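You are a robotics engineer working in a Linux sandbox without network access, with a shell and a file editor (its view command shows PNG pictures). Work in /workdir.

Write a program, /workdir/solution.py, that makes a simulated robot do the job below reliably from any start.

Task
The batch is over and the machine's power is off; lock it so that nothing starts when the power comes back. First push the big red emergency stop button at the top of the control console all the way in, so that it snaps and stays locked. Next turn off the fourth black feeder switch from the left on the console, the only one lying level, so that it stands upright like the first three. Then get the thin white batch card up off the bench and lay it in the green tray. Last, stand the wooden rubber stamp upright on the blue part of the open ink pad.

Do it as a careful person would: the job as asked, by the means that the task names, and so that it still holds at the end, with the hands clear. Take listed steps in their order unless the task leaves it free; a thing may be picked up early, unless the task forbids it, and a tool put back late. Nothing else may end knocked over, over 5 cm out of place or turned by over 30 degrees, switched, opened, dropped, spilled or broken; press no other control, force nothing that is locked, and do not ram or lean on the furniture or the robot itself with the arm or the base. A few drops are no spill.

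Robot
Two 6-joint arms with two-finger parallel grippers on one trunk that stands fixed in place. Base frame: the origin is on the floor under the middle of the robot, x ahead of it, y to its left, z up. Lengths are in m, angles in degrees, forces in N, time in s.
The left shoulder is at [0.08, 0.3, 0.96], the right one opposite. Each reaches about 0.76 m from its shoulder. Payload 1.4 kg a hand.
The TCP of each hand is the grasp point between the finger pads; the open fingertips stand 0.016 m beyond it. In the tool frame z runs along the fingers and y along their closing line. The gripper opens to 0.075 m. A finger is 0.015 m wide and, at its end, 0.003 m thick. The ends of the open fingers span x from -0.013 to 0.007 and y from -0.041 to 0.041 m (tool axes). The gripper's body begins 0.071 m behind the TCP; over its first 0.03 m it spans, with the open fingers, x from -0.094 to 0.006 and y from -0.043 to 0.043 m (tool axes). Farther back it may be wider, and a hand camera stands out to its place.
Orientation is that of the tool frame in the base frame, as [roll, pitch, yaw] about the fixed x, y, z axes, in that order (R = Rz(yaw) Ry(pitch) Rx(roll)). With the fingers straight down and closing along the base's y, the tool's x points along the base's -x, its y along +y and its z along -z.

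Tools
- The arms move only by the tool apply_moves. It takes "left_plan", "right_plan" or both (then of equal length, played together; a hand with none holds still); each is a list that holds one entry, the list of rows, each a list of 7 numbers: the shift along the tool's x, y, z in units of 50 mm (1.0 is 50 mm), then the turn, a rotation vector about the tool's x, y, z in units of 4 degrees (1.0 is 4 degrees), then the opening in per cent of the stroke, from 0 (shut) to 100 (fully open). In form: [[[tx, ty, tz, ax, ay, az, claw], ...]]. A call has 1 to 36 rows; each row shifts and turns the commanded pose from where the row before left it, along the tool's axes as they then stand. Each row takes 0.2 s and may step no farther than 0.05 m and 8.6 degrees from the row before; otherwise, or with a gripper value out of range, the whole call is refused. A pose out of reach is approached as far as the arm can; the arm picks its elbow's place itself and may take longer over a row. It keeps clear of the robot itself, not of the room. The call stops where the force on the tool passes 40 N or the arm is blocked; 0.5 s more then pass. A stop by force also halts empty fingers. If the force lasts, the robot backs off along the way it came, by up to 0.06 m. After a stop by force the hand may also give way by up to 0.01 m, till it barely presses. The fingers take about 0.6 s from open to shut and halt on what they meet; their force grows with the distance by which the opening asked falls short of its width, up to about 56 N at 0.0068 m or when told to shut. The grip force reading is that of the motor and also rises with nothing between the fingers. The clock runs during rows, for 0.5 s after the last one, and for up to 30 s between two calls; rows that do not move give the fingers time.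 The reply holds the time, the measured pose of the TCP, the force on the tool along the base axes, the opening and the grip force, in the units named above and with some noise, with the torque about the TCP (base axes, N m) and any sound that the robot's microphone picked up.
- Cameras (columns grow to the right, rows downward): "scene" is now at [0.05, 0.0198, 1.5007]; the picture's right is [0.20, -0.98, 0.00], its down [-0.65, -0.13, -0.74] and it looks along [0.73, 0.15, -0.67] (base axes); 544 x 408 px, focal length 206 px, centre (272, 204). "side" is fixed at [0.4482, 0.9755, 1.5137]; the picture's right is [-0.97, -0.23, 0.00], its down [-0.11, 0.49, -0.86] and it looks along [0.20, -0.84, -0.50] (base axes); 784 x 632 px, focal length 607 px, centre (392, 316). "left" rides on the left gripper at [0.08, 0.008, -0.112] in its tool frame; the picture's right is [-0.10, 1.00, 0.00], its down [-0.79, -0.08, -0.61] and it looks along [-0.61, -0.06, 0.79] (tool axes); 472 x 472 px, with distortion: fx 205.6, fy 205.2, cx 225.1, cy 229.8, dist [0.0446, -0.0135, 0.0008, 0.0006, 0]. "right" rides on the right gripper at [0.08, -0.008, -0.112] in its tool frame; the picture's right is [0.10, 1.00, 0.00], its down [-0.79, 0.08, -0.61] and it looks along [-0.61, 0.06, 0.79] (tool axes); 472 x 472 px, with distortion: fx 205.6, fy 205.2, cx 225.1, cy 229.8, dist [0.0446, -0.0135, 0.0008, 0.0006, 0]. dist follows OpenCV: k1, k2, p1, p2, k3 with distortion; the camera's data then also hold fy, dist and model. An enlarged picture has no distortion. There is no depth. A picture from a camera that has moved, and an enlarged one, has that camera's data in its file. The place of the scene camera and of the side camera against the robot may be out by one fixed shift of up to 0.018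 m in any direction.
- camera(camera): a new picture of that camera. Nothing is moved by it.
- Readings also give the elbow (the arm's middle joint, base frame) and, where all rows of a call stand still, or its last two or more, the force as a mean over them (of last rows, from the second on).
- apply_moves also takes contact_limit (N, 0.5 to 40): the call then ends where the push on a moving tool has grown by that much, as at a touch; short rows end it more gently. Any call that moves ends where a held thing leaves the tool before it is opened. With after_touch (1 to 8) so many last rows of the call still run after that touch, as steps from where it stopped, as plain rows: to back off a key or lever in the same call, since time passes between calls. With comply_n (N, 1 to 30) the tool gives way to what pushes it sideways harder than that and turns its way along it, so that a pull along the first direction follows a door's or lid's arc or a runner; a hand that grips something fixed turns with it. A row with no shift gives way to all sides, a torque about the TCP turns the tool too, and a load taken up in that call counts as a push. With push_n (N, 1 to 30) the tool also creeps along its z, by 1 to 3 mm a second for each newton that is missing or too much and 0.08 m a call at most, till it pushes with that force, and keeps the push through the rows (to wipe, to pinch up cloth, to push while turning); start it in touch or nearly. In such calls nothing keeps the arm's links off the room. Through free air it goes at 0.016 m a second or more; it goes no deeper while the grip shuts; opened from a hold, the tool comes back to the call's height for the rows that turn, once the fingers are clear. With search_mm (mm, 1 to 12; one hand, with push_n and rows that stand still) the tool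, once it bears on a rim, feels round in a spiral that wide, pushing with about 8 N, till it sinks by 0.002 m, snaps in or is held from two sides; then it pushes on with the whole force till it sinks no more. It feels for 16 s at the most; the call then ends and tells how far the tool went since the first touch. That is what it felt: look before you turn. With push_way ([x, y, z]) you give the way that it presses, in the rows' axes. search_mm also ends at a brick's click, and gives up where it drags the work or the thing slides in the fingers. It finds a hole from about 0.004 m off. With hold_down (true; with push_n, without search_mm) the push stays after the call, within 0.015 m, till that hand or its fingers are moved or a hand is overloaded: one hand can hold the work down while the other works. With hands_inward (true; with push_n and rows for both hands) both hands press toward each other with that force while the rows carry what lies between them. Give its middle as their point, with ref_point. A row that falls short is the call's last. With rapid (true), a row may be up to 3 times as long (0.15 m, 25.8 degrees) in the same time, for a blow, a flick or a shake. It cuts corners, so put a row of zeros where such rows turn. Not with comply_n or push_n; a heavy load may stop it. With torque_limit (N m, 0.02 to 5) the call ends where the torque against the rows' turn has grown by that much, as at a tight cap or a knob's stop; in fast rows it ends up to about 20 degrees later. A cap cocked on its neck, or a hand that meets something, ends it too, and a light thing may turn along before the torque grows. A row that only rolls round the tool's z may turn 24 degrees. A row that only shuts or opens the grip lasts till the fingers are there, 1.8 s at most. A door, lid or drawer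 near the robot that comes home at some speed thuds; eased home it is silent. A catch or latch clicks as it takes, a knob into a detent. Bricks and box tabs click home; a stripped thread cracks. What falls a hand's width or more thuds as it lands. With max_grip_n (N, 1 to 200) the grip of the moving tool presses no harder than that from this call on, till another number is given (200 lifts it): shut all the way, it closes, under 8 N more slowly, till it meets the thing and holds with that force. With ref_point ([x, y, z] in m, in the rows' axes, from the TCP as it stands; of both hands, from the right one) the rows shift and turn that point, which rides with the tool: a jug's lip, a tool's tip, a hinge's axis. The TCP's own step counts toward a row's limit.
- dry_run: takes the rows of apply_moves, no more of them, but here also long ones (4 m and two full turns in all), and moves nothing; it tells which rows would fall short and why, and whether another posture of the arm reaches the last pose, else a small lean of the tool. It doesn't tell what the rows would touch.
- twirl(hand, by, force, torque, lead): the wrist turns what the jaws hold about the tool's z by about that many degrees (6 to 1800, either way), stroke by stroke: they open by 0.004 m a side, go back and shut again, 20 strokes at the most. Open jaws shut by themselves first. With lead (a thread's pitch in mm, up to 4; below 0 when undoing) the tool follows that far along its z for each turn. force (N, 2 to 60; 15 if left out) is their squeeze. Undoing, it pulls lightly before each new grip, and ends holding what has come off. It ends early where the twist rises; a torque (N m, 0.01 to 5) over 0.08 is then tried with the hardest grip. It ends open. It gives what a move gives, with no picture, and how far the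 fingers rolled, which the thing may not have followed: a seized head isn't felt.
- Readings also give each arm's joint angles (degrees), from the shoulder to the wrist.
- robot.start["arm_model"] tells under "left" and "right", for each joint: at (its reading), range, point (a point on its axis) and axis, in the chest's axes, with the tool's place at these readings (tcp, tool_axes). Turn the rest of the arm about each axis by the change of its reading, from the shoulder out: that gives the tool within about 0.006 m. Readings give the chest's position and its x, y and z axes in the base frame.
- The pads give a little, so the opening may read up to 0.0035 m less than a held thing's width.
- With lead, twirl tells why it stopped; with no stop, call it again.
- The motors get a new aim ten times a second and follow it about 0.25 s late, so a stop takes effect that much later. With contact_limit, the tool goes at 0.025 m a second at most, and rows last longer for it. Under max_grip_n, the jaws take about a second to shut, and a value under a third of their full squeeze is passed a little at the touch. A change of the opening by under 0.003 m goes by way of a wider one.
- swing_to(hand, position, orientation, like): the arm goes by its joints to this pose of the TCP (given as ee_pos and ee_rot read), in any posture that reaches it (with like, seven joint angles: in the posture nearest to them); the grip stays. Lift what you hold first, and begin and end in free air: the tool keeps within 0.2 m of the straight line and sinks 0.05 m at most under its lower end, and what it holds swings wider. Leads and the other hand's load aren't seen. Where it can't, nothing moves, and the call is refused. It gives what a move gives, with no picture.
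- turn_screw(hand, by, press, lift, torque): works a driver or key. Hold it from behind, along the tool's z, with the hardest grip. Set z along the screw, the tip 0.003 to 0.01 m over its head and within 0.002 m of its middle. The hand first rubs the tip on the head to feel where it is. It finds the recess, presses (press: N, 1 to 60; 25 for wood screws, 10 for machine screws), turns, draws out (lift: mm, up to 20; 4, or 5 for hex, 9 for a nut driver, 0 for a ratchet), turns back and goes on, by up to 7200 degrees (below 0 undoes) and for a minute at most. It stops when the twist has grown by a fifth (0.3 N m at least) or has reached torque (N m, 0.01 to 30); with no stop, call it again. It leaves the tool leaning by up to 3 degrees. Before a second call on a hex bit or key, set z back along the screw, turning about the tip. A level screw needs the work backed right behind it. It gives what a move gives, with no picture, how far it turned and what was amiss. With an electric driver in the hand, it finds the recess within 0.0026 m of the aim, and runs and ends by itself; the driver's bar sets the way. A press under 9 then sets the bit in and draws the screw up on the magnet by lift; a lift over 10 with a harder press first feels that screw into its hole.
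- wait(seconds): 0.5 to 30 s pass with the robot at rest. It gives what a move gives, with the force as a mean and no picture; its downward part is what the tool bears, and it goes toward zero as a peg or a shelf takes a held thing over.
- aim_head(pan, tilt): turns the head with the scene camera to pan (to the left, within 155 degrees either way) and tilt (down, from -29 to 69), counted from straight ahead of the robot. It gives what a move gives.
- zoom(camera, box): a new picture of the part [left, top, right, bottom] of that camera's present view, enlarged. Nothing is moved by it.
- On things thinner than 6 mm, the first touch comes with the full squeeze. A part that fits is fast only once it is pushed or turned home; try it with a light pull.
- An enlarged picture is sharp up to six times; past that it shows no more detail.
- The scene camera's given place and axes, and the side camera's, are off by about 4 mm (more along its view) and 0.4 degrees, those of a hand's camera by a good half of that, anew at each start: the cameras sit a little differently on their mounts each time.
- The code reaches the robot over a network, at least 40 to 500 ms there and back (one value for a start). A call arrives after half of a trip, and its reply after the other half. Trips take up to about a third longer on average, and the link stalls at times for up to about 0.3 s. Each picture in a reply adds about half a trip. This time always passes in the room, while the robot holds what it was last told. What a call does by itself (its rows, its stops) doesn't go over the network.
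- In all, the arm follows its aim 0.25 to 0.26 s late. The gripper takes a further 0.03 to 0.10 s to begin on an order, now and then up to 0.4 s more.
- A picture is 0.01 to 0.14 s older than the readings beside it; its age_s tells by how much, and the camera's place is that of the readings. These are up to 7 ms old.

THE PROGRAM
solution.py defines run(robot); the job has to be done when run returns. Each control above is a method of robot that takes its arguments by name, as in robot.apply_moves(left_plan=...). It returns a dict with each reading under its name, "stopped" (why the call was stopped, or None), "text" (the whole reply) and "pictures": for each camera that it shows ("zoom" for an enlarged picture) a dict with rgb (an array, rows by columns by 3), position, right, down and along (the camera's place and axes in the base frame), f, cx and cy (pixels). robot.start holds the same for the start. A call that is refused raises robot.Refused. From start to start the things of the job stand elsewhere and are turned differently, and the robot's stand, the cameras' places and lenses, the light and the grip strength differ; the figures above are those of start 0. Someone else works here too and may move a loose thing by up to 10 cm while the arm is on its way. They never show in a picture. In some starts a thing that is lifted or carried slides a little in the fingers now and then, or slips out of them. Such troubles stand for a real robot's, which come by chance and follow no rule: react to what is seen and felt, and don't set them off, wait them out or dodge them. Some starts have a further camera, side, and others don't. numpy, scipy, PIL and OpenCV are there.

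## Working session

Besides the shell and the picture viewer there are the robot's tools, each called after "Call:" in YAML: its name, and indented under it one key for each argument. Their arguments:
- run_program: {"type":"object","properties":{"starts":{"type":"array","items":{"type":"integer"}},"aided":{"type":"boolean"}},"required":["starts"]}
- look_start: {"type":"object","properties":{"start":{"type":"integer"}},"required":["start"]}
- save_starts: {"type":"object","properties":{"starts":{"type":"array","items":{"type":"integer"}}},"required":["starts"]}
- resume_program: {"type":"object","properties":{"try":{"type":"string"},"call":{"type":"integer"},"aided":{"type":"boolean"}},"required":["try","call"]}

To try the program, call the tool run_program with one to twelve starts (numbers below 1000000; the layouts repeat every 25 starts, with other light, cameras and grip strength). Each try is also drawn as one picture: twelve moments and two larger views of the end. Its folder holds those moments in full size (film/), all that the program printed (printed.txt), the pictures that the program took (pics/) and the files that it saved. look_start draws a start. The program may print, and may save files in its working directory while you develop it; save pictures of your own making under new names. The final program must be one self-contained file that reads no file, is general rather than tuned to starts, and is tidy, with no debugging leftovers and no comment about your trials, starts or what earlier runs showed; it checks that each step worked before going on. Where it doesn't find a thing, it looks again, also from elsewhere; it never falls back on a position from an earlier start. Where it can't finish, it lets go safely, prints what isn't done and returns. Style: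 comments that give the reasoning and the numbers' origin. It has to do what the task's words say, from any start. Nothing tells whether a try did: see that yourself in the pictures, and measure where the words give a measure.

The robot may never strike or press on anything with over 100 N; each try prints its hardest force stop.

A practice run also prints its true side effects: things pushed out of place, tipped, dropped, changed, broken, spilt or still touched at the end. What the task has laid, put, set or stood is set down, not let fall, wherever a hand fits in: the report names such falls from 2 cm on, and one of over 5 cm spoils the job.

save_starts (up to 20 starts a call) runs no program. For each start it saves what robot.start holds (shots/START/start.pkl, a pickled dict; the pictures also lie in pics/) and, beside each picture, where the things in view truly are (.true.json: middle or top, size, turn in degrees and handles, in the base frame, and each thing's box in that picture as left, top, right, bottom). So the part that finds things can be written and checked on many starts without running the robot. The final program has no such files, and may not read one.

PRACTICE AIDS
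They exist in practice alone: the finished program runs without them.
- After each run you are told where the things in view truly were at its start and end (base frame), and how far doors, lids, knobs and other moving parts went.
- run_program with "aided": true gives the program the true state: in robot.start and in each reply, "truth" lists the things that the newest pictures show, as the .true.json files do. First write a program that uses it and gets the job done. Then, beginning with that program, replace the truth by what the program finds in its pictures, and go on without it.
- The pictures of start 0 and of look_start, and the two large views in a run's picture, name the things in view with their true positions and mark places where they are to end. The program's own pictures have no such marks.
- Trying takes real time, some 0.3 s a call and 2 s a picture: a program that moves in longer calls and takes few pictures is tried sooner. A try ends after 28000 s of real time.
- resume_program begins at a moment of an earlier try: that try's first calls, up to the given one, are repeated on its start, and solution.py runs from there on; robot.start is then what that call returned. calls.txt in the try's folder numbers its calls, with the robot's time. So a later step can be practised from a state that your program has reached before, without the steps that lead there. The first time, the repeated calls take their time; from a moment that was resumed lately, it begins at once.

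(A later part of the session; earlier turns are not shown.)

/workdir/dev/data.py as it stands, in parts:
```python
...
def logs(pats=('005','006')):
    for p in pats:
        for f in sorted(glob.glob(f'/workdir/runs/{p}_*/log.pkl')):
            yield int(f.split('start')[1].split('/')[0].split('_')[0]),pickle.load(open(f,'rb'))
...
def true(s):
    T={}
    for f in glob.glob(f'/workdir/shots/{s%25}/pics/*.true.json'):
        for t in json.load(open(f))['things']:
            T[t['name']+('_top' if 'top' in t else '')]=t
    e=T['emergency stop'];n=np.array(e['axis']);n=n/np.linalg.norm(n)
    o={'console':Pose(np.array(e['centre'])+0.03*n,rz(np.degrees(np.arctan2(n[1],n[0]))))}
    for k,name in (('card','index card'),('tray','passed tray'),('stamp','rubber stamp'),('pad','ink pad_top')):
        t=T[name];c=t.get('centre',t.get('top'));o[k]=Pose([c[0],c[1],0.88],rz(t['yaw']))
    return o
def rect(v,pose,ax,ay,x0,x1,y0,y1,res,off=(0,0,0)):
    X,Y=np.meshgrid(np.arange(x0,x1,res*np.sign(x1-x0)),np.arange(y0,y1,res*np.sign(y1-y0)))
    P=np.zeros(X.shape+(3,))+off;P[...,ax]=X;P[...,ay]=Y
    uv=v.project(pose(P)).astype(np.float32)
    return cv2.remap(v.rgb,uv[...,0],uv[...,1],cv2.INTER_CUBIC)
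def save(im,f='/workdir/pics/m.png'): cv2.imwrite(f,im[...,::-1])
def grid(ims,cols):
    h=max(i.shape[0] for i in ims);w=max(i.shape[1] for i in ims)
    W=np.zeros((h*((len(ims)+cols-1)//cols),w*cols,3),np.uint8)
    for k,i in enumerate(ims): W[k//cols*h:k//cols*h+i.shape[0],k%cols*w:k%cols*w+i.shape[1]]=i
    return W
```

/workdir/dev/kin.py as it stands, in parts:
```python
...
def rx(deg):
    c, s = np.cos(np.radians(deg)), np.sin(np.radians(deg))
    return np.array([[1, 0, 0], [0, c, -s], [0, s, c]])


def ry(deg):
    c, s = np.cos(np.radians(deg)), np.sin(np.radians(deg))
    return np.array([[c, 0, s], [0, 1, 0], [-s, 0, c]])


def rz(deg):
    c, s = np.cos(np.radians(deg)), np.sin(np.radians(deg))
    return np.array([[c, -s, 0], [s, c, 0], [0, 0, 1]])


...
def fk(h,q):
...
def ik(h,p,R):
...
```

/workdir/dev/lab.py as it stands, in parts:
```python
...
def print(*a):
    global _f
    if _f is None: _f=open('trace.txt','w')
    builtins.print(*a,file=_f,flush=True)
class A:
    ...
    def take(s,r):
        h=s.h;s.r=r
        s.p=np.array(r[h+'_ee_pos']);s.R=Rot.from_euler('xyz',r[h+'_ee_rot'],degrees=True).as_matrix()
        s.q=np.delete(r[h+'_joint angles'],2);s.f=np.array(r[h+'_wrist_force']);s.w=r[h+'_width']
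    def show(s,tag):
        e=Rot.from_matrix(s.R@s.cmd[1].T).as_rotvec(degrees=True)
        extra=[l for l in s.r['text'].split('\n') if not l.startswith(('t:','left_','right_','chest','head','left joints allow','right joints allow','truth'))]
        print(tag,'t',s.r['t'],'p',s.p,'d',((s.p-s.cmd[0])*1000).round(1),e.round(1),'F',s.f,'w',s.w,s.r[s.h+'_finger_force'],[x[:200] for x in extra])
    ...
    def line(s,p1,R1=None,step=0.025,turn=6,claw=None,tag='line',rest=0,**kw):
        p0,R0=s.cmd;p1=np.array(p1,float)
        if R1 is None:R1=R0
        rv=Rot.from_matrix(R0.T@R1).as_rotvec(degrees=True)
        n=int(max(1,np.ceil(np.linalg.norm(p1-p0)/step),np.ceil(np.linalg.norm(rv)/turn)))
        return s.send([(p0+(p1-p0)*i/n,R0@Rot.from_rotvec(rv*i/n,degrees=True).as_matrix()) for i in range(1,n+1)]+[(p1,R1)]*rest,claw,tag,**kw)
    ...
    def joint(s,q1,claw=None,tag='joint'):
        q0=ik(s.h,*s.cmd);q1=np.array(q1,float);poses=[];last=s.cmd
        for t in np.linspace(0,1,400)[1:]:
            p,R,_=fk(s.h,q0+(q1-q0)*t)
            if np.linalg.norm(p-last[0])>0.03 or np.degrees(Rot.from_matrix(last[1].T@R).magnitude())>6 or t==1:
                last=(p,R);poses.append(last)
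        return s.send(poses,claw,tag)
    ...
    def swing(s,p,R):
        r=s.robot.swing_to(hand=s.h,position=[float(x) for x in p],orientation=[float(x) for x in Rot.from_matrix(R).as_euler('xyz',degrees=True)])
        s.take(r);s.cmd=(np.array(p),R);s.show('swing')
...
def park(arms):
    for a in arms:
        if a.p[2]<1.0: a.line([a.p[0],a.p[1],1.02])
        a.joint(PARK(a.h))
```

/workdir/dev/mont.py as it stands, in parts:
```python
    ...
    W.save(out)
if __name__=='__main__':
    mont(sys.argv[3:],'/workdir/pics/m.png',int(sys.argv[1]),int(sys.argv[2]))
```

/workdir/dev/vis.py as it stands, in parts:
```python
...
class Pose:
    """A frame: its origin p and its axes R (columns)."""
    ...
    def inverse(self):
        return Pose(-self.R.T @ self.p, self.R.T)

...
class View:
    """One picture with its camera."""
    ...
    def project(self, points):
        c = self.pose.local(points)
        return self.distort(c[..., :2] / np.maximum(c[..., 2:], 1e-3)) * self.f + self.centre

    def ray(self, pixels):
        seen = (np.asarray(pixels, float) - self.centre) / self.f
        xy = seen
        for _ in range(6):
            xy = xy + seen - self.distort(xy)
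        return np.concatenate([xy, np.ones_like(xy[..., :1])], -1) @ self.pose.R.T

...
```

View /workdir/pics/m.png

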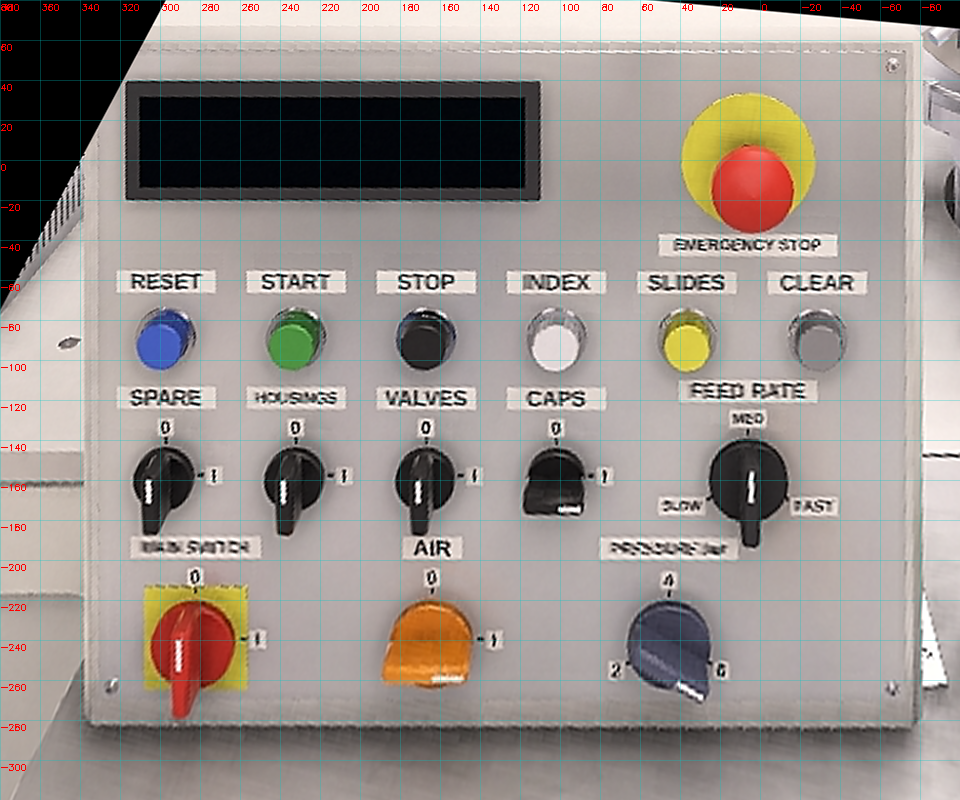

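```bash
cd /workdir; python3 - <<'E'
s=open('dev/vis.py').read()
s+='''
    def balanced(self):
        """The picture as floats with the colour cast of the grey surroundings taken out."""
        if "balanced" not in self.maps:
            im = cv2.GaussianBlur(self.rgb.astype(np.float32) / 255, (0, 0), 0.7)
            top, low = im.max(2), im.min(2)
            grey = (top - low < 0.25 * top) & (top > 0.2) & (top < 0.97) & ~self.hidden
            tint = np.median(im[grey], 0) if grey.sum() > 500 else np.full(3, 0.8)
            self.white = float(tint.mean())
            self.maps["balanced"] = im * (self.white / tint).astype(np.float32)
        return self.maps["balanced"]

    def share(self, colour):
        """How much each pixel is of that colour, 0 to 1."""
        if colour not in self.maps:
            im = self.balanced()
            r, g, b = im[..., 0], im[..., 1], im[..., 2]
            top = im.max(2)
            if colour == "dark":
                level = (0.85 - top / self.white) / 0.45
            else:
                lead, none, full = {
                    "red": (r - 1.25 * np.maximum(g, b), 0.0, 0.45),
                    "yellow": (np.minimum(r, g) - b - np.abs(r - g), 0.05, 0.4),
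                    "orange": (r - b, 0.1, 0.65),
                    "wood": (r - b, 0.08, 0.42),
                    "green": (g - np.maximum(r, b), 0.06, 0.36),
                    "blue": (b - np.maximum(r, g), 0.06, 0.36)}[colour]
                level = (lead / (top + 0.06) - none) / (full - none)
            self.maps[colour] = np.clip(level, 0, 1).astype(np.float32)
        return self.maps[colour]

    def sample(self, image, pixels):
        uv = np.asarray(pixels, np.float32)
        return cv2.remap(image, uv[..., 0], uv[..., 1], cv2.INTER_LINEAR, borderMode=cv2.BORDER_REPLICATE)

    def shows(self, pixels, border=2):
        u, v = np.round(np.moveaxis(pixels, -1, 0)).astype(int)
        inside = (u >= border) & (v >= border) & (u < self.width - border) & (v < self.height - border)
        return inside & ~self.hidden[np.clip(v, 0, self.height - 1), np.clip(u, 0, self.width - 1)]

    def blobs(self, colour, least=6):
        """Centres and areas of the patches of a colour, the largest first."""
        mask = (self.share(colour) > 0.6) & ~self.hidden
        _, labels, stats, centres = cv2.connectedComponentsWithStats(mask.astype(np.uint8))
        order = [i for i in np.argsort(-stats[:, 4]) if i > 0 and stats[i, 4] >= least]
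        return centres[order], stats[order, 4], [labels == i for i in order[:12]]

    def hide(self, points):
        """Mask out a convex body."""
        c = self.pose.local(points)
        uv = c[:, :2] / np.maximum(c[:, 2:], 0.01) * self.f + self.centre
        mask = np.zeros((self.height, self.width), np.uint8)
        cv2.fillConvexPoly(mask, cv2.convexHull(np.round(uv).astype(np.int32)), 1)
        self.hidden |= mask > 0


def box(xs, ys, zs):
    return np.array([[x, y, z] for x in xs for y in ys for z in zs], float)


def gripper_bodies(width):
    """Convex shells round fingers and body in the tool frame, as the hand camera sees them."""
    bodies = [box((-0.094, 0.008), (-0.058, 0.058), (-0.066, -0.1)), box((-0.094, 0.0), (-0.05, 0.05), (-0.09, -0.15))]
    for side in (-1, 1):
        tip = box((-0.015, 0.009), (width / 2 - 0.003, width / 2 + 0.007), (0.019,))
        root = box((-0.07, 0.009), (width / 2 - 0.003, width / 2 + 0.039), (-0.048, -0.071))
        bodies.append(np.vstack([tip, root]) * [1, side, 1])
    return bodies


def outline(view, pose, parts, spacing):
    """Points along the silhouettes of convex parts: part number, place on the thing, outward normal."""
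    hulls = []
    for _, points, _ in parts:
        world = pose(points)
        if view.pose.local(world)[:, 2].min() < 0.02:
            hulls.append(None)
            continue
        uv = view.project(world)
        order = cv2.convexHull(uv.astype(np.float32), returnPoints=False)[:, 0]
        hulls.append((points[order], uv[order]) if len(order) > 2 else None)
    found = []
    for k, hull in enumerate(hulls):
        if hull is None:
            continue
        corners, uv = (np.vstack([a, a[:1]]) for a in hull)
        along = np.concatenate([[0], np.cumsum(np.linalg.norm(np.diff(uv, axis=0), axis=1))])
        count = int(np.clip(along[-1] / spacing, 10, 80))
        at = (np.arange(count) + 0.5) * along[-1] / count
        i = np.searchsorted(along, at) - 1
        t = ((at - along[i]) / (along[i + 1] - along[i]))[:, None]
        local = corners[i] * (1 - t) + corners[i + 1] * t
        pixels = view.project(pose(local))
        side = uv[i + 1] - uv[i]
        normal = np.c_[side[:, 1], -side[:, 0]] / np.linalg.norm(side, axis=1)[:, None]
        normal *= np.sign(((pixels - uv[:-1].mean(0)) * normal).sum(1))[:, None]
        keep = view.shows(pixels)
        for j, other in enumerate(hulls):
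            if j != k and other is not None and parts[j][2] >= parts[k][2] and np.abs(other[1].mean(0) - uv.mean(0)).max() < np.ptp(uv, axis=0).max() + np.ptp(other[1], axis=0).max():
                polygon = other[1].astype(np.float32)
                keep &= np.array([cv2.pointPolygonTest(polygon, (float(u), float(v)), True) < -1 for u, v in pixels])
        found.append((np.full(keep.sum(), k), local[keep], normal[keep]))
    if not found:
        return np.zeros(0, int), np.zeros((0, 3)), np.zeros((0, 2))
    return tuple(np.concatenate(a) for a in zip(*found))


def find_edges(view, image, pixels, normals, reach, least):
    """Along each normal, where the image falls most steeply; nan where it hardly falls."""
    steps = np.arange(-reach - 3, reach + 3.1, 0.5)
    lines = pixels[:, None] + steps[None, :, None] * normals[:, None]
    fall = -ndimage.gaussian_filter1d(view.sample(image, lines), 2.0, axis=1, order=1, mode="nearest")
    fall[~ndimage.minimum_filter1d(view.shows(lines, 0), 9, axis=1)] = 0
    i = np.clip(np.argmax(fall * np.exp(-0.5 * (steps / reach) ** 2), 1), 1, len(steps) - 2)
    rows = np.arange(len(i))
    for _ in range(3):
        i = np.clip(i + (fall[rows, i + 1] > fall[rows, i]) - 1 * (fall[rows, i - 1] > fall[rows, i]), 1, len(steps) - 2)
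    a, b, c = fall[rows, i - 1], fall[rows, i], fall[rows, i + 1]
    offset = steps[i] + 0.25 * np.clip((a - c) / np.minimum(a - 2 * b + c, -1e-6), -1, 1)
    return np.where(b > least, offset, np.nan)


def nudged(pose, step):
    return Pose(pose.p + step[:3], Rotation.from_rotvec(step[3:]).as_matrix() @ pose.R)


def difference(pose, start):
    return np.concatenate([pose.p - start.p, Rotation.from_matrix(pose.R @ start.R.T).as_rotvec()])


def fit(view, pose, parts, prior, doubt, reaches):
    """Pull a thing's pose onto its edges in the picture."""
    sigma = np.concatenate([doubt[:3], np.radians(doubt[3:])])
    agree = np.zeros(len(parts))
    for reach in reaches:
        which, local, normals = outline(view, pose, parts, 4)
        if len(which) < 10:
            return pose, 0.0, agree
        pixels = view.project(pose(local))
        offset = np.full(len(which), np.nan)
        for colour in {parts[k][0] for k in which}:
            own = np.array([parts[k][0] == colour for k in which])
            offset[own] = find_edges(view, view.share(colour), pixels[own], normals[own], reach, 0.025)
        ok = np.isfinite(offset)
        target = (pixels * normals).sum(1) + np.where(ok, offset, 0)

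        def miss(candidate):
            return (view.project(candidate(local)) * normals).sum(1) - target

        for scale in (reach / 2, reach / 3, reach / 4):
            error = miss(pose)
            slope = np.array([(miss(nudged(pose, 1e-5 * e)) - error) / 1e-5 for e in np.eye(6)]).T
            weight = ok / (1 + (error / max(scale, 0.7)) ** 2) / 9
            normal = slope.T @ (weight[:, None] * slope) + np.diag(sigma ** -2.0)
            pull = slope.T @ (weight * error) + difference(pose, prior) / sigma ** 2
            pose = nudged(pose, -np.linalg.solve(normal, pull))
        error = miss(pose)
    close = ok & (np.abs(error) < 1.5)
    agree = np.array([close[which == k].mean() if (which == k).sum() > 3 else np.nan for k in range(len(parts))])
    fit.last = (which[close], local[close], normals[close], target[close], error[close])
    return pose, float(close.mean()), agree
'''
open('dev/vis.py','w').write(s)
E
cat > dev/con.py <<'E'
from vis import *
def disc(y, z, radius, depths):
    a = np.linspace(0, 2 * np.pi, 24, endpoint=False)
    return np.vstack([np.c_[np.full(24, x), y + radius * np.cos(a), z + radius * np.sin(a)] for x in depths])
D=dict(dy0=.105,dy1=.315,dz0=-.022,dz1=.036,dx=-.004,disc=.034,cap=.02,capx=-.030,capt=.007,btn=.0112,btnx=-.005,sw=.015,swx=-.004,hl=.015,ht=.004,hx=-.022,air=.02,airl=.021,airt=.005,airx=-.022)
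def console_parts(D=D,turn=90,pressed=0):
    P=[("dark",box((D['dx'],0),(D['dy0'],D['dy1']),(D['dz0'],D['dz1'])),0),
       ("yellow",disc(0,0,D['disc'],(-0.001,)),0),
       ("red",np.vstack([disc(0,0,D['cap']*np.cos(a),(D['capx']+pressed+D['capt']*np.sin(a),)) for a in np.radians([-70,-45,-20,0,20,45])]),1)]
    for c,y in (("blue",.295),("green",.229),("yellow",.031)):
        P.append((c,disc(y,-.09,D['btn'],(-.011,D['btnx'])),0))
    for y,t in ((.295,0),(.229,0),(.163,0),(.097,turn)):
        P.append(("dark",disc(y,-.16,D['sw'],(D['swx'],0)),0))
        P.append(("dark",box((D['hx'],D['swx']),(-D['ht'],D['ht']),(-D['hl'],D['hl']))@rx(t).T+[0,y,-.16],0))
    P.append(("orange",disc(.16,-.243,D['air'],(D['swx'],0)),0))
    P.append(("orange",box((D['airx'],D['swx']),(-D['airl'],D['airl']),(-D['airt'],D['airt']))+[0,.16,-.243],0))
    return P
MARKS=[("red",(-.033,0,0)),("yellow",(0,0,0)),("blue",(-.01,.295,-.09)),("green",(-.01,.229,-.09)),("yellow",(-.01,.031,-.09)),("orange",(-.012,.16,-.243)),("red",(-.012,.28,-.243)),
 ("dark",(-.01,.163,-.09)),("dark",(-.012,0,-.16))]+[("dark",(-.011,y,-.16)) for y in (.097,.163,.229,.295)]
def coarse(view,pose,reach):
    pts=pose(np.array([m for _,m in MARKS]));uv=view.project(pts);front=view.pose.local(pts)[:,2]>0.03
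    B={c:view.blobs(c,12)[0] for c in {c for c,_ in MARKS}}
    best=(0,pose)
    for i,(c,_) in enumerate(MARKS):
        for b in B[c]:
            if not front[i] or np.linalg.norm(b-uv[i])>reach: continue
            d=pts[i]-view.pose.p;r=view.ray(b)
            Q=Rotation.align_vectors([r],[d])[0].as_matrix()
            for roll in (-5,0,5):
              for grow in (0.92,1,1.08):
                Q2=Rotation.from_rotvec(r/np.linalg.norm(r)*np.radians(roll)).as_matrix()@Q
                cand=Pose(view.pose.p+Q2@(pose.p-view.pose.p+(grow-1)*d),Q2@pose.R)
                u=view.project(cand(np.array([m for _,m in MARKS])))
                sc=sum(np.exp(-0.5*(np.linalg.norm(B[c2]-u[j],axis=1).min()/(0.04*view.f[0]))**2) for j,(c2,_) in enumerate(MARKS) if len(B[c2]))
                if sc>best[0]: best=(sc,cand)
    return best[1]
def draw(view,pose,parts,k=1):
    im=view.rgb.copy();im[view.hidden]=im[view.hidden]//2+np.array([0,0,80],np.uint8)
    im=cv2.resize(im,None,fx=k,fy=k)
    w,l,n=outline(view,pose,parts,3)
    for u in view.project(pose(l)): cv2.circle(im,tuple(int(x) for x in np.round((u+.5)*k-.5)),0,(255,0,255),-1)
    return im
def hview(e):
    v=View(e['pic'])
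    if e['cam']!='scene':
        for b in gripper_bodies(e['w']): v.hide(Pose(e['p'],e['R'])(b))
    return v
E
cat > dev/t2.py <<'E'
from data import *
from con import *
import time
ims=[];out=[]
for s,log in logs():
    T=true(s);C=T['console']
    for e in log:
        if e['tag'] not in('con','console'): continue
        v=hview(e);P=console_parts();t=time.time()
        p0=coarse(v,C,80)
        pose,q,ag=fit(v,p0,P,C,np.array([.03,.03,.03,5,5,5]),(12,8,5,3,3))
        # true = C * pose^-1 * read
        K=C*pose.inverse();tool=Pose(e['p'],e['R']) if e['tag']=='con' else v.pose
        tt=K*tool;d=difference(tt,tool)
        print(s,e['cam'][0],'%.2f'%q,len(fit.last[0]),'dp',(d[:3]*1000).round(1),'dr',np.degrees(d[3:]).round(1),'q',e['q'].round(0),'rms %.2f'%fit.last[4].std())
        out.append((s,e,pose,tt))
        if s==14 and len(ims)<6: ims.append(draw(v,pose,P))
save(grid(ims,3));pickle.dump(out,open('/workdir/dev/confit.pkl','wb'))
E
python3 dev/t2.py
```

```text
7 s 0.82 247 dp [  5.4 -13.7   0.7] dr [-0.3 -0.5  1.6] q [-95. -14. 104.  70.  90.  -0.] rms 0.64
7 l 0.93 128 dp [ -0.8   6.1 -12.2] dr [ 2.2 -0.3 -2.4] q [ 4. 26. 73. -8. 93.  0.] rms 0.49
7 l 0.95 122 dp [ -1.    3.8 -10.7] dr [ 2.5  0.1 -3.1] q [ 3. 44. 42.  2. 93.  0.] rms 0.59
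7 l 0.89 101 dp [ 2.2  6.2 -7. ] dr [ 2.7  2.1 -1.4] q [  8.  44.  54.  -8.  98. -90.] rms 0.55
7 l 0.86 134 dp [-0.7 -0.8 -8. ] dr [ 2.2  1.  -1.2] q [ -1.  43.  57. -10.  88.  90.] rms 0.58
7 l 0.90 139 dp [-2.3  0.7 -3.8] dr [ 1.   1.8 -2.3] q [-12.  41.  71.  -6.  78.  87.] rms 0.41
7 l 0.80 171 dp [-4.1  4.8 -8.8] dr [ 1.2  0.5 -1.7] q [-8. 41. 61.  3. 82. -1.] rms 0.71
7 l 0.78 140 dp [-1.3  8.5 -5.7] dr [ 1.5  2.  -2.4] q [ -3.  38.  76.  -8.  87. -90.] rms 0.58
7 l 0.81 145 dp [ 0.2  8.7 -6. ] dr [ 2.   2.3 -2.5] q [ -3.  50.  74. -33.  87. -90.] rms 0.71
1 s 0.79 248 dp [ 21.7 -20.  -11. ] dr [ 0.2 -0.3  1.6] q [-95. -14. 105.  70.  90.  -0.] rms 0.68
1 l 0.94 125 dp [ 11.7   3.5 -21. ] dr [-3.1  3.4 -2. ] q [ 11.  15.  87. -12. 101.  -0.] rms 0.46
1 l 0.94 105 dp [ 10.8   2.8 -20.6] dr [-2.7  1.9 -3.6] q [ 10.  29.  67.  -8. 100.  -0.] rms 0.59
1 l 0.79 72 dp [ 14.7   7.7 -21.6] dr [-2.6  2.9 -0.7] q [ 14.  32.  73. -15. 106. -89.] rms 0.49
1 l 0.85 83 dp [ 12.4   1.5 -17.9] dr [-3.5  3.4 -1. ] q [  5.  30.  78. -17.  94.  90.] rms 0.45
1 l 0.91 127 dp [ 10.1   3.4 -14.4] dr [-5.4  4.6 -1.1] q [ -8.  28.  92. -14.  83.  88.] rms 0.63
1 l 0.84 158 dp [  5.8   2.4 -20.8] dr [-4.7  3.  -0.4] q [-2. 28. 83. -5. 88. -0.] rms 0.64
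1 l 0.86 134 dp [ 10.2   8.1 -22.5] dr [-4.1  4.6 -1.3] q [  3.  27.  93. -14.  93. -89.] rms 0.58
1 l 0.78 128 dp [ 16.6   7.8 -21.4] dr [-3.6  5.1 -3.1] q [  3.  39.  93. -42.  93. -90.] rms 0.58
10 s 0.82 255 dp [-16.9 -16.8 -29.1] dr [ 1.4 -1.9  0.3] q [-95. -15. 105.  70.  90.  -0.] rms 0.64
10 l 0.93 149 dp [ 0.2  2.5 -4.7] dr [ 0.2  2.  -0.8] q [ 13.  33.  79.   4. 145. 112.] rms 0.46
10 l 0.77 175 dp [ 1.4 -0.4 -0.6] dr [-0.2  1.9  0.4] q [ 14.  46.  48.  24. 146.  24.] rms 0.63
10 l 0.79 127 dp [ 1.3  1.1 -2.7] dr [ 0.3  1.7 -1.8] q [ 18.  60.  32.  28. 149. -63.] rms 0.54
10 l 0.76 144 dp [ 4.2 -4.6 -1.8] dr [ 0.2  1.9 -0.8] q [ 15.  61.  51. -23. 149. -90.] rms 0.56
11 s 0.79 249 dp [ 19.9 -10.6  -3.7] dr [ 0.3 -0.3  1.8] q [-95. -15. 104.  70.  90.  -0.] rms 0.68
11 l 0.90 137 dp [-6.8  0.4  9.2] dr [ 0.8 -2.1 -1.5] q [ 10.  28.  69.  -6. 100.   0.] rms 0.47
11 l 0.96 123 dp [-7.4 -3.8 11.4] dr [ 0.4 -2.8 -0.8] q [ 9. 49. 34.  7. 99.  0.] rms 0.53
11 l 0.85 73 dp [-7.   1.4  7.2] dr [ 0.7 -1.3 -1.6] q [ 13.  47.  49.  -6. 103. -90.] rms 0.44
11 l 0.86 130 dp [-9.1 -1.9  9.6] dr [ 1.1 -1.9 -0.9] q [ 4. 43. 56. -9. 94. 90.] rms 0.53
11 l 0.92 172 dp [-4.6  0.6 11.3] dr [ 1.  -1.3 -1.3] q [-7. 39. 76. -9. 84. 88.] rms 0.58
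11 l 0.82 193 dp [-4.6 -0.8 11.1] dr [ 0.7 -1.  -0.3] q [-2. 39. 62.  3. 88. -0.] rms 0.60
11 l 0.81 132 dp [-5.2  3.8  8. ] dr [ 0.7 -1.2 -2.3] q [  3.  38.  76.  -8.  93. -89.] rms 0.52
11 l 0.81 149 dp [-7.4  0.6  8.3] dr [ 0.9 -1.4 -1.1] q [  3.  50.  73. -32.  93. -90.] rms 0.56
14 s 0.79 263 dp [ -9.  -28.8 -11.1] dr [ 0.1 -0.9  1.8] q [-95. -15. 104.  70.  90.  -0.] rms 0.76
14 l 0.86 165 dp [-8.4  1.5 18.7] dr [-5.1 -2.   0.3] q [ 28.  39.  73.  -4. 117.  98.] rms 0.61
14 l 0.85 207 dp [-9.3 -2.4 14.3] dr [-5.3 -1.8  0.4] q [ 31.  49.  45.  13. 120.   9.] rms 0.62
14 l 0.83 131 dp [-10.5   3.9   7.2] dr [-5.3 -1.8 -1.2] q [ 36.  53.  46.   8. 124. -79.] rms 0.62
14 l 0.77 134 dp [-14.8   2.4   9.3] dr [-4.9 -1.8 -1.4] q [ 34.  64.  45. -19. 124. -90.] rms 0.56
14 r 0.87 164 dp [ 12.5  -0.7 -13.8] dr [-2.5  3.2  0.1] q [ 28.  27.  71.  -8. 118.  -0.] rms 0.58
14 r 0.94 119 dp [  7.7   4.7 -16.3] dr [-1.9  2.3 -1.6] q [ 25.  43.  45.   1. 115.  -0.] rms 0.60
14 r 0.77 85 dp [  8.7   4.1 -18.5] dr [-1.9  3.9 -0.4] q [ 21.  38.  66. -12. 110.  89.] rms 0.51
14 r 0.81 104 dp [ 11.5   1.7 -15.1] dr [-2.3  2.4  0.1] q [ 29.  48.  47.  -5. 119. -90.] rms 0.55
14 r 0.97 77 dp [  5.8  -7.5 -52.2] dr [-6.8  6.8  1.1] q [ 39.  68.  18.  21. 127. -78.] rms 0.46
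14 r 0.81 121 dp [ -3.1  -5.1 -22.6] dr [-2.4  0.7 -0.4] q [ 35.  63.  22.  25. 123.  10.] rms 0.56
14 r 0.86 135 dp [  5.3   4.2 -17.2] dr [-2.6  3.8 -2.1] q [ 32.  45.  64.  -1. 120.  98.] rms 0.56
14 r 0.77 137 dp [  9.9   3.9 -17.8] dr [-2.3  3.2 -1.7] q [ 30.  54.  64. -28. 120.  90.] rms 0.74
6 s 0.84 272 dp [-23.   -6.2 -23.8] dr [-0.  -2.   0.7] q [-95. -15. 108.  67.  90.  -1.] rms 0.72
6 r 0.82 172 dp [ 13.1  -1.6 -18.1] dr [-1.6  4.7 -0. ] q [ 8. 27. 72. -8. 98.  0.] rms 0.57
6 r 0.95 108 dp [  7.7   2.4 -22.6] dr [-1.1  3.9 -1.6] q [ 8. 46. 42.  3. 98.  0.] rms 0.56
6 r 0.76 86 dp [ 10.5   5.7 -23.9] dr [-1.   4.7 -0.6] q [ 3. 43. 57. -9. 93. 89.] rms 0.57
6 r 0.79 93 dp [ 10.5  -1.1 -17.3] dr [-1.7  3.  -0.1] q [ 12.  45.  51.  -7. 102. -90.] rms 0.54
6 r 0.82 124 dp [  9.6  -0.2 -13.1] dr [-2.6  4.  -0.6] q [ 22.  48.  57.   0. 112. -84.] rms 0.55
6 r 0.79 142 dp [  1.    0.2 -23.1] dr [-2.1  1.9 -1.2] q [ 18.  48.  48.  10. 107.   4.] rms 0.62
6 r 0.84 133 dp [  5.5   7.6 -21.4] dr [-2.1  5.  -2.3] q [ 14.  42.  70.  -5. 103.  93.] rms 0.53
6 r 0.79 135 dp [ 11.5   7.6 -23.1] dr [-1.7  4.6 -2.4] q [ 13.  53.  68. -30. 103.  90.] rms 0.69
8 s 0.84 271 dp [ -3.  -11.7 -24.1] dr [ 0.  -1.8  0.7] q [-95. -15. 108.  68.  90.  -0.] rms 0.70
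8 r 0.80 145 dp [ 1.8 -0.  12.7] dr [1.5 2.1 1.9] q [ 9. 27. 72. -8. 98.  0.] rms 0.58
8 r 0.89 139 dp [-1.8  3.8  5.2] dr [ 1.8 -0.9 -0. ] q [ 8. 46. 39.  4. 98.  0.] rms 0.58
8 r 0.83 85 dp [-2.8 -1.6  5. ] dr [ 1.6  0.3 -0.1] q [ 3. 43. 57. -9. 93. 90.] rms 0.64
8 r 0.86 123 dp [-1.5  0.9  0.6] dr [ 1.9 -0.7  0.6] q [ 12.  45.  51.  -7. 102. -90.] rms 0.61
8 r 0.83 136 dp [-0.6  3.3  0.8] dr [1.8 0.1 0.2] q [ 23.  49.  56.   0. 112. -84.] rms 0.57
8 r 0.81 182 dp [-1.6  3.6  2. ] dr [ 1.8 -1.7  0.1] q [ 18.  49.  48.  10. 108.   4.] rms 0.66
8 r 0.83 128 dp [-1.6  1.2  4. ] dr [ 1.6  0.2 -2.1] q [ 14.  42.  70.  -5. 104.  93.] rms 0.54
8 r 0.86 163 dp [-2.7 -1.1  4.1] dr [ 1.8 -0.3 -0.8] q [ 13.  53.  68. -30. 103.  90.] rms 0.76
```

View /workdir/pics/m.png

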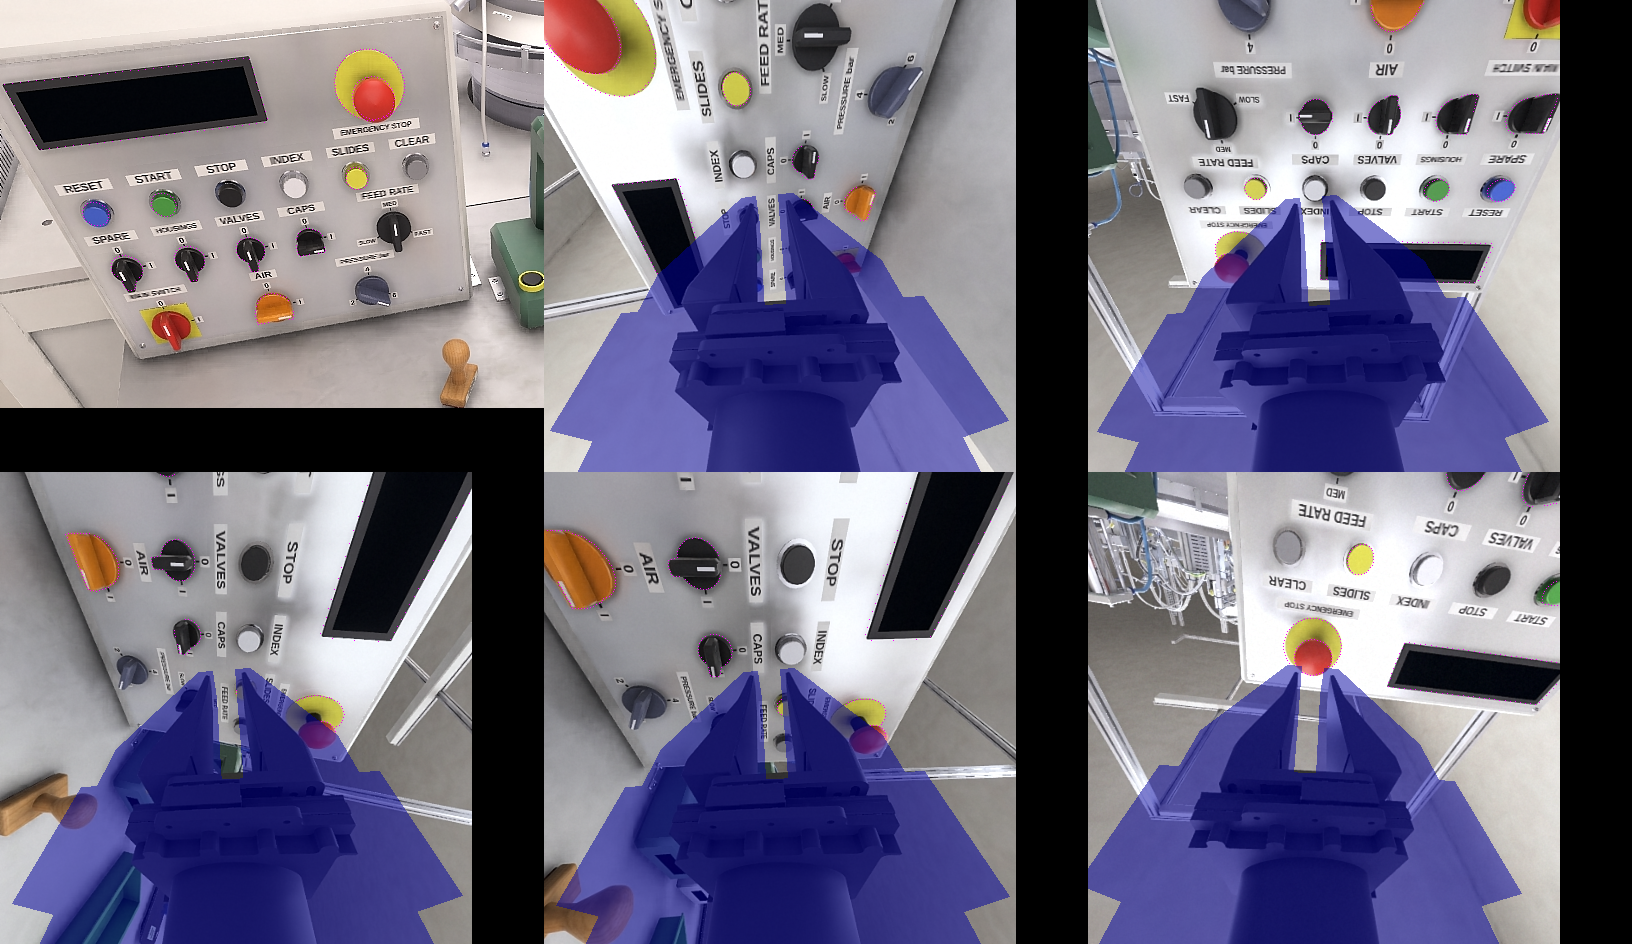

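```bash
cd /workdir; python3 - <<'E'
s=open('dev/vis.py').read()
s=s.replace("""    bodies = [box((-0.094, 0.008), (-0.058, 0.058), (-0.066, -0.1)), box((-0.094, 0.0), (-0.05, 0.05), (-0.09, -0.15))]""","""    bodies = [box((-0.094, 0.008), (-0.046, 0.046), (-0.068, -0.092)), box((-0.08, -0.005), (-0.032, 0.032), (-0.09, -0.15))]""")
s=s.replace("box((-0.015, 0.009), (width / 2 - 0.003, width / 2 + 0.007), (0.019,))","box((-0.014, 0.008), (width / 2 - 0.002, width / 2 + 0.005), (0.018,))")
s=s.replace("box((-0.07, 0.009), (width / 2 - 0.003, width / 2 + 0.039), (-0.048, -0.071))","box((-0.07, 0.008), (width / 2 - 0.002, width / 2 + 0.028), (-0.052, -0.071))")
open('dev/vis.py','w').write(s)
E
cat > dev/ba.py <<'E'
from data import *
def bundle(items,D,make,free,iters=3,rounds=2,doubt=np.array([.03,.03,.03,5,5,5]),fitter=None):
    """items: [view,pose,prior(,doubt)]"""
    D=dict(D)
    for rnd in range(rounds):
        obs=[]
        for it in items:
            v,pose,prior=it[:3];db=it[3] if len(it)>3 else doubt
            pose,q,_=fit(v,pose,make(D),prior,db,(5,3,3));it[1]=pose
            obs.append(fit.last)
        cols=sorted({p[0] for p in make(D)})
        for c in cols: D.setdefault('b_'+c,0.0)
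        keys=list(free)+['b_'+c for c in cols]
        def res(v,pose,parts,D,o):
            w,_,n,t,_=o;r=np.zeros(len(w))
            for k in set(w):
                m=w==k;r[m]=(v.project(pose(parts[k][1]))@n[m].T).max(0)-t[m]+D['b_'+parts[k][0]]*1000
            return r
        for i in range(iters):
            H=np.eye(len(keys))/0.005**2;g=np.zeros(len(keys));keep=[];tot=[]
            parts=make(D);alt=[]
            for k in keys:
                D2=dict(D);D2[k]+=1e-5;alt.append((make(D2),D2))
            for it,o in zip(items,obs):
                v,pose,prior=it[:3];db=it[3] if len(it)>3 else doubt
                sg=np.r_[db[:3],np.radians(db[3:])]
                r=res(v,pose,parts,D,o);tot.append(r)
                Jp=np.array([(res(v,nudged(pose,1e-5*e),parts,D,o)-r)/1e-5 for e in np.eye(6)]).T
                Jd=np.array([(res(v,pose,p2,D2,o)-r)/1e-5 for p2,D2 in alt]).T
                w=1/(1+(r/0.7)**2)
                A=Jp.T@(w[:,None]*Jp)+np.diag(sg**-2);B=Jp.T@(w[:,None]*Jd);a=Jp.T@(w*r)+difference(pose,prior)/sg**2
                H+=Jd.T@(w[:,None]*Jd)-B.T@np.linalg.solve(A,B);g+=Jd.T@(w*r)-B.T@np.linalg.solve(A,a);keep.append((A,B,a))
            d=-np.linalg.solve(H,g)
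            for k,x in zip(keys,d): D[k]+=x
            for it,(A,B,a) in zip(items,keep): it[1]=nudged(it[1],-np.linalg.solve(A,a+B@d))
        print('rms',np.concatenate(tot).std().round(3),len(np.concatenate(tot)))
    print({k:round(float(D[k]),5) for k in keys})
    return D
E
cat > dev/t3.py <<'E'
from ba import *
from con import *
out=pickle.load(open('/workdir/dev/confit.pkl','rb'))
items=[[hview(e),pose,true(s)['console']] for s,e,pose,_ in out]
D2=bundle(items,D,console_parts,list(D),rounds=3)
res=[]
for (s,e,_,_),(v,pose,C) in zip(out,items):
    K=C*pose.inverse()
    if e['cam']=='scene':
        d=difference(K*v.pose,v.pose);print(s,(d[:3]*1000).round(1),np.degrees(d[3:]).round(1))
    else: res.append((s,e['h'],e['q'],Pose(e['p'],e['R']),K))
pickle.dump(res,open('/workdir/dev/err.pkl','wb'))
E
python3 dev/t3.py
cat > dev/t4.py <<'E'
from data import *
from scipy.optimize import least_squares
res=pickle.load(open('/workdir/dev/err.pkl','rb'))
for key in sorted({r[:2] for r in res}):
    R=[r for r in res if r[:2]==key];h=key[1]
    def f(x):
        o=[]
        for _,_,q,tool,K in R:
            q=ik(h,tool.p,tool.R)
            p,Rm,_=fk(h,q+x[:6]);d=difference(Pose(p,Rm)*Pose(x[6:9]/1000,np.eye(3)),K*tool)
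            o+=list(d[:3]*1000/2)+list(np.degrees(d[3:])/0.5)
        return np.r_[o,x[:6]/3,x[6:]/3]
    r=least_squares(f,np.zeros(9),loss='soft_l1');e=r.fun[:-9].reshape(-1,6)*[2,2,2,.5,.5,.5]
    print(key,r.x.round(1),'res',np.sqrt((e**2).mean(0)).round(1))
E
python3 dev/t4.py
```

```text
rms 0.503 9959
rms 0.468 11181
rms 0.474 11246
{'dy0': 0.10598, 'dy1': 0.31454, 'dz0': -0.01949, 'dz1': 0.03941, 'dx': -0.00305, 'disc': 0.03375, 'cap': 0.0203, 'capx': -0.03298, 'capt': 0.01242, 'btn': 0.01135, 'btnx': -0.00253, 'sw': 0.01504, 'swx': -0.00605, 'hl': 0.01454, 'ht': 0.00399, 'hx': -0.02393, 'air': 0.02108, 'airl': 0.02104, 'airt': 0.00397, 'airx': -0.02459, 'b_blue': -9e-05, 'b_dark': -0.00019, 'b_green': -0.00055, 'b_orange': -0.00061, 'b_red': -0.00053, 'b_yellow': 0.0003}
7 [-13.4   5.8   5.6] [-0.4 -0.5  0. ]
1 [ 6.4 -4.3 -4.6] [ 0.1 -0.2  0.1]
10 [ -6.3 -11.   -2.1] [ 0.4 -0.3  0.4]
11 [-0.8 10.1  0.5] [ 0.2 -0.5  0. ]
14 [ -8.4 -10.    2.4] [ 0.1 -0.   0.3]
6 [-11.1  -1.7   1.4] [ 0.2 -0.3  0.3]
8 [ 8.5 -6.7 -0.8] [ 0.2 -0.2  0.3]
(1, 'left') [-1.4  2.3 -3.   4.6 -3.3  3.5  2.4  0.6  4. ] res [1.8 1.2 1.  0.2 0.5 0.4]
(6, 'right') [ 0.6  2.2 -3.3  5.2  1.8 -0.5  3.  -1.9  4.8] res [1.6 0.7 1.  0.2 0.5 0.6]
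(7, 'left') [-0.9  0.3 -0.1  1.1 -2.4 -2.3  3.1 -1.2 -1.7] res [1.3 1.3 0.8 0.2 0.5 0.4]
(8, 'right') [-0.1 -0.2  0.5 -1.  -0.5  1.7 -2.   0.6 -2.5] res [0.7 0.8 1.9 0.2 0.4 0.4]
(10, 'left') [ 0.2  0.8 -0.8  0.9  0.2 -0.6 -2.4  0.6  1.2] res [0.6 1.1 0.4 0.1 0.1 0.2]
(11, 'left') [-0.2 -0.7  1.2 -2.5 -0.8 -1.2  0.1 -2.1 -6.2] res [1.6 1.3 1.5 0.2 0.3 0.2]
(14, 'left') [ -0.2  -1.6   3.   -4.7  -0.8   3.2   0.4  -0.5 -11.2] res [1.3 1.2 1.2 0.1 0.1 0.2]
(14, 'right') [ 0.1  2.3 -3.1  4.1  0.6 -0.5  1.6  0.3  3. ] res [ 1.5  1.8 12.9  1.2  1.4  0.4]
```

```bash
cd /workdir; python3 - <<'E'
s=open('dev/con.py').read()
import re
s=re.sub(r"D=dict\(dy0.*\n","D=dict(dy0=.106,dy1=.3145,dz0=-.0195,dz1=.0394,dx=-.003,disc=.0338,cap=.0203,capx=-.033,capt=.0124,btn=.0114,btnx=-.0025,sw=.015,swx=-.006,hl=.0145,ht=.004,hx=-.024,air=.021,airl=.021,airt=.004,airx=-.0246)\n",s)
open('dev/con.py','w').write(s)
E
cat > dev/t5.py <<'E'
from data import *
from con import *
ims=[]
def corrected(s,log):
    C=true(s)['console'];v=View(log[1]['pic'])
    pose,q,_=fit(v,coarse(v,C,80),console_parts(),C,np.array([.03,.03,.03,.6,.6,.6]),(12,8,5,3,3))
    return C*pose.inverse()
if __name__=='__main__':
  cards=[]
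  for s,log in logs():
    T=true(s);K=corrected(s,log)
    for e in log:
        if e['cam']!='scene': continue
        v=View(e['pic']);v.pose=K*v.pose
        if e['tag']=='scene' and s in(14,10):
            im=rect(v,T['console'],1,0,0.5,-0.6,0.1,-0.56,0.0014,(0,0,-0.295))
            for i in range(0,im.shape[1],50): im[::3,i]=(0,255,255);cv2.putText(im,'%d'%round(500-i*1.4),(i+1,10),0,0.3,(255,0,0))
            for i in range(0,im.shape[0],50): im[i,::3]=(0,255,255);cv2.putText(im,'%d'%round(100-i*1.4),(0,i+10),0,0.3,(255,0,0))
            ims.append(im)
        if e['tag']=='index card': cards.append(rect(v,T['card'],0,1,-0.08,0.08,0.055,-0.055,0.0004,(0,0,0.0006)))
  save(grid([grid(ims,2),grid(cards,4)],1))
E
python3 dev/t5.py
```

```text
(no output)
```

View /workdir/pics/m.png

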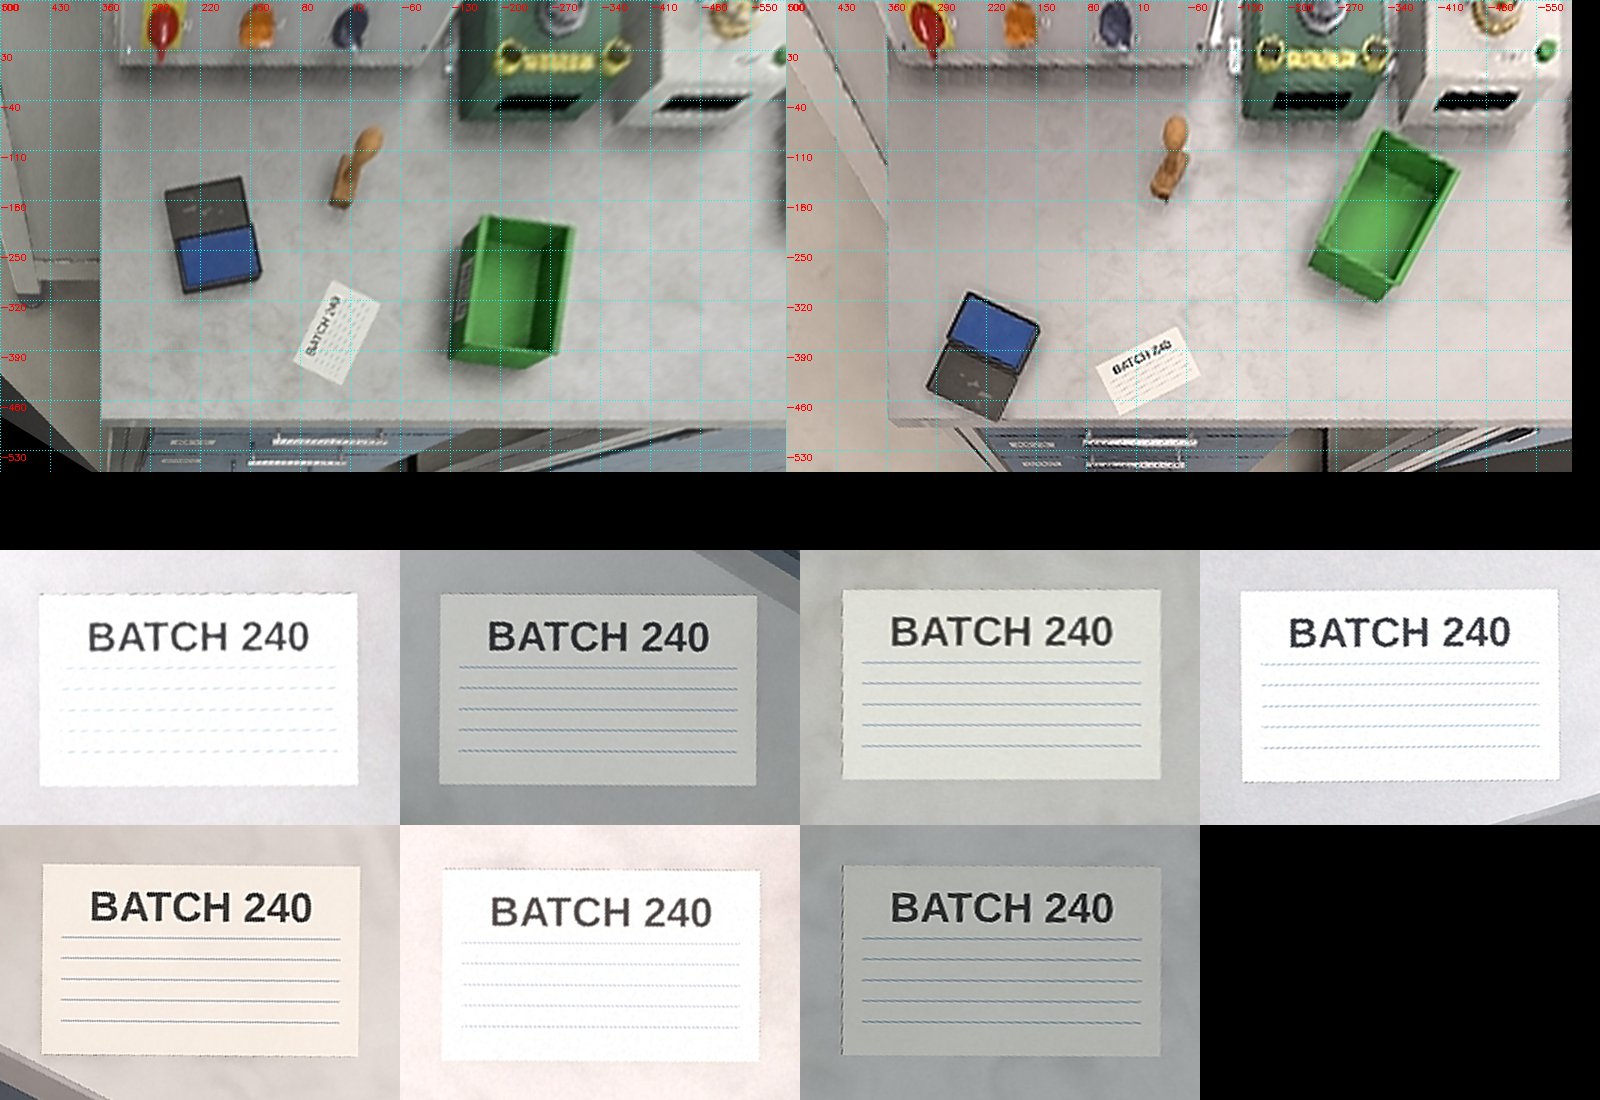

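```bash
cd /workdir; cat > solution.py <<'E'
import sys;sys.path.insert(0,'/workdir/dev')
from lab import *
def run(robot):
    log=[];L=A(robot,'left',log);Rr=A(robot,'right',log)
    park([L,Rr]);a=L;rng=np.random.default_rng(0);out=[]
    for P,R in (([0.70,0.37,1.1],ry(90)@rz(90)),([0.5,0.3,0.99],ry(175)),([0.29,0.0,0.99],rz(-5)@ry(100)@rz(90))):
        q=ik('left',np.array(P),R)
        a.joint([q[0],-15,105,20,90,0]);a.joint(q)
        for i in range(30):
            before=ik('left',a.p,a.R)
            qc=q+rng.normal(size=6)*(1.5 if i<20 else 0.5)
            p,Rm,_=fk('left',qc);a.line(p,Rm,step=0.012,turn=2,rest=(i%2)*2)
            out.append((P,qc,before,ik('left',a.p,a.R),a.f,i%2))
    a.swing(np.array([0.3,0.0,1.0]),R)
    a.swing(np.array([0.5,0.3,1.02]),ry(175))
    r=robot.wait(seconds=3);a.take(r);a.show('wait')
    pickle.dump(out,open('fr.pkl','wb'))
E
```

```text
(no output)
```

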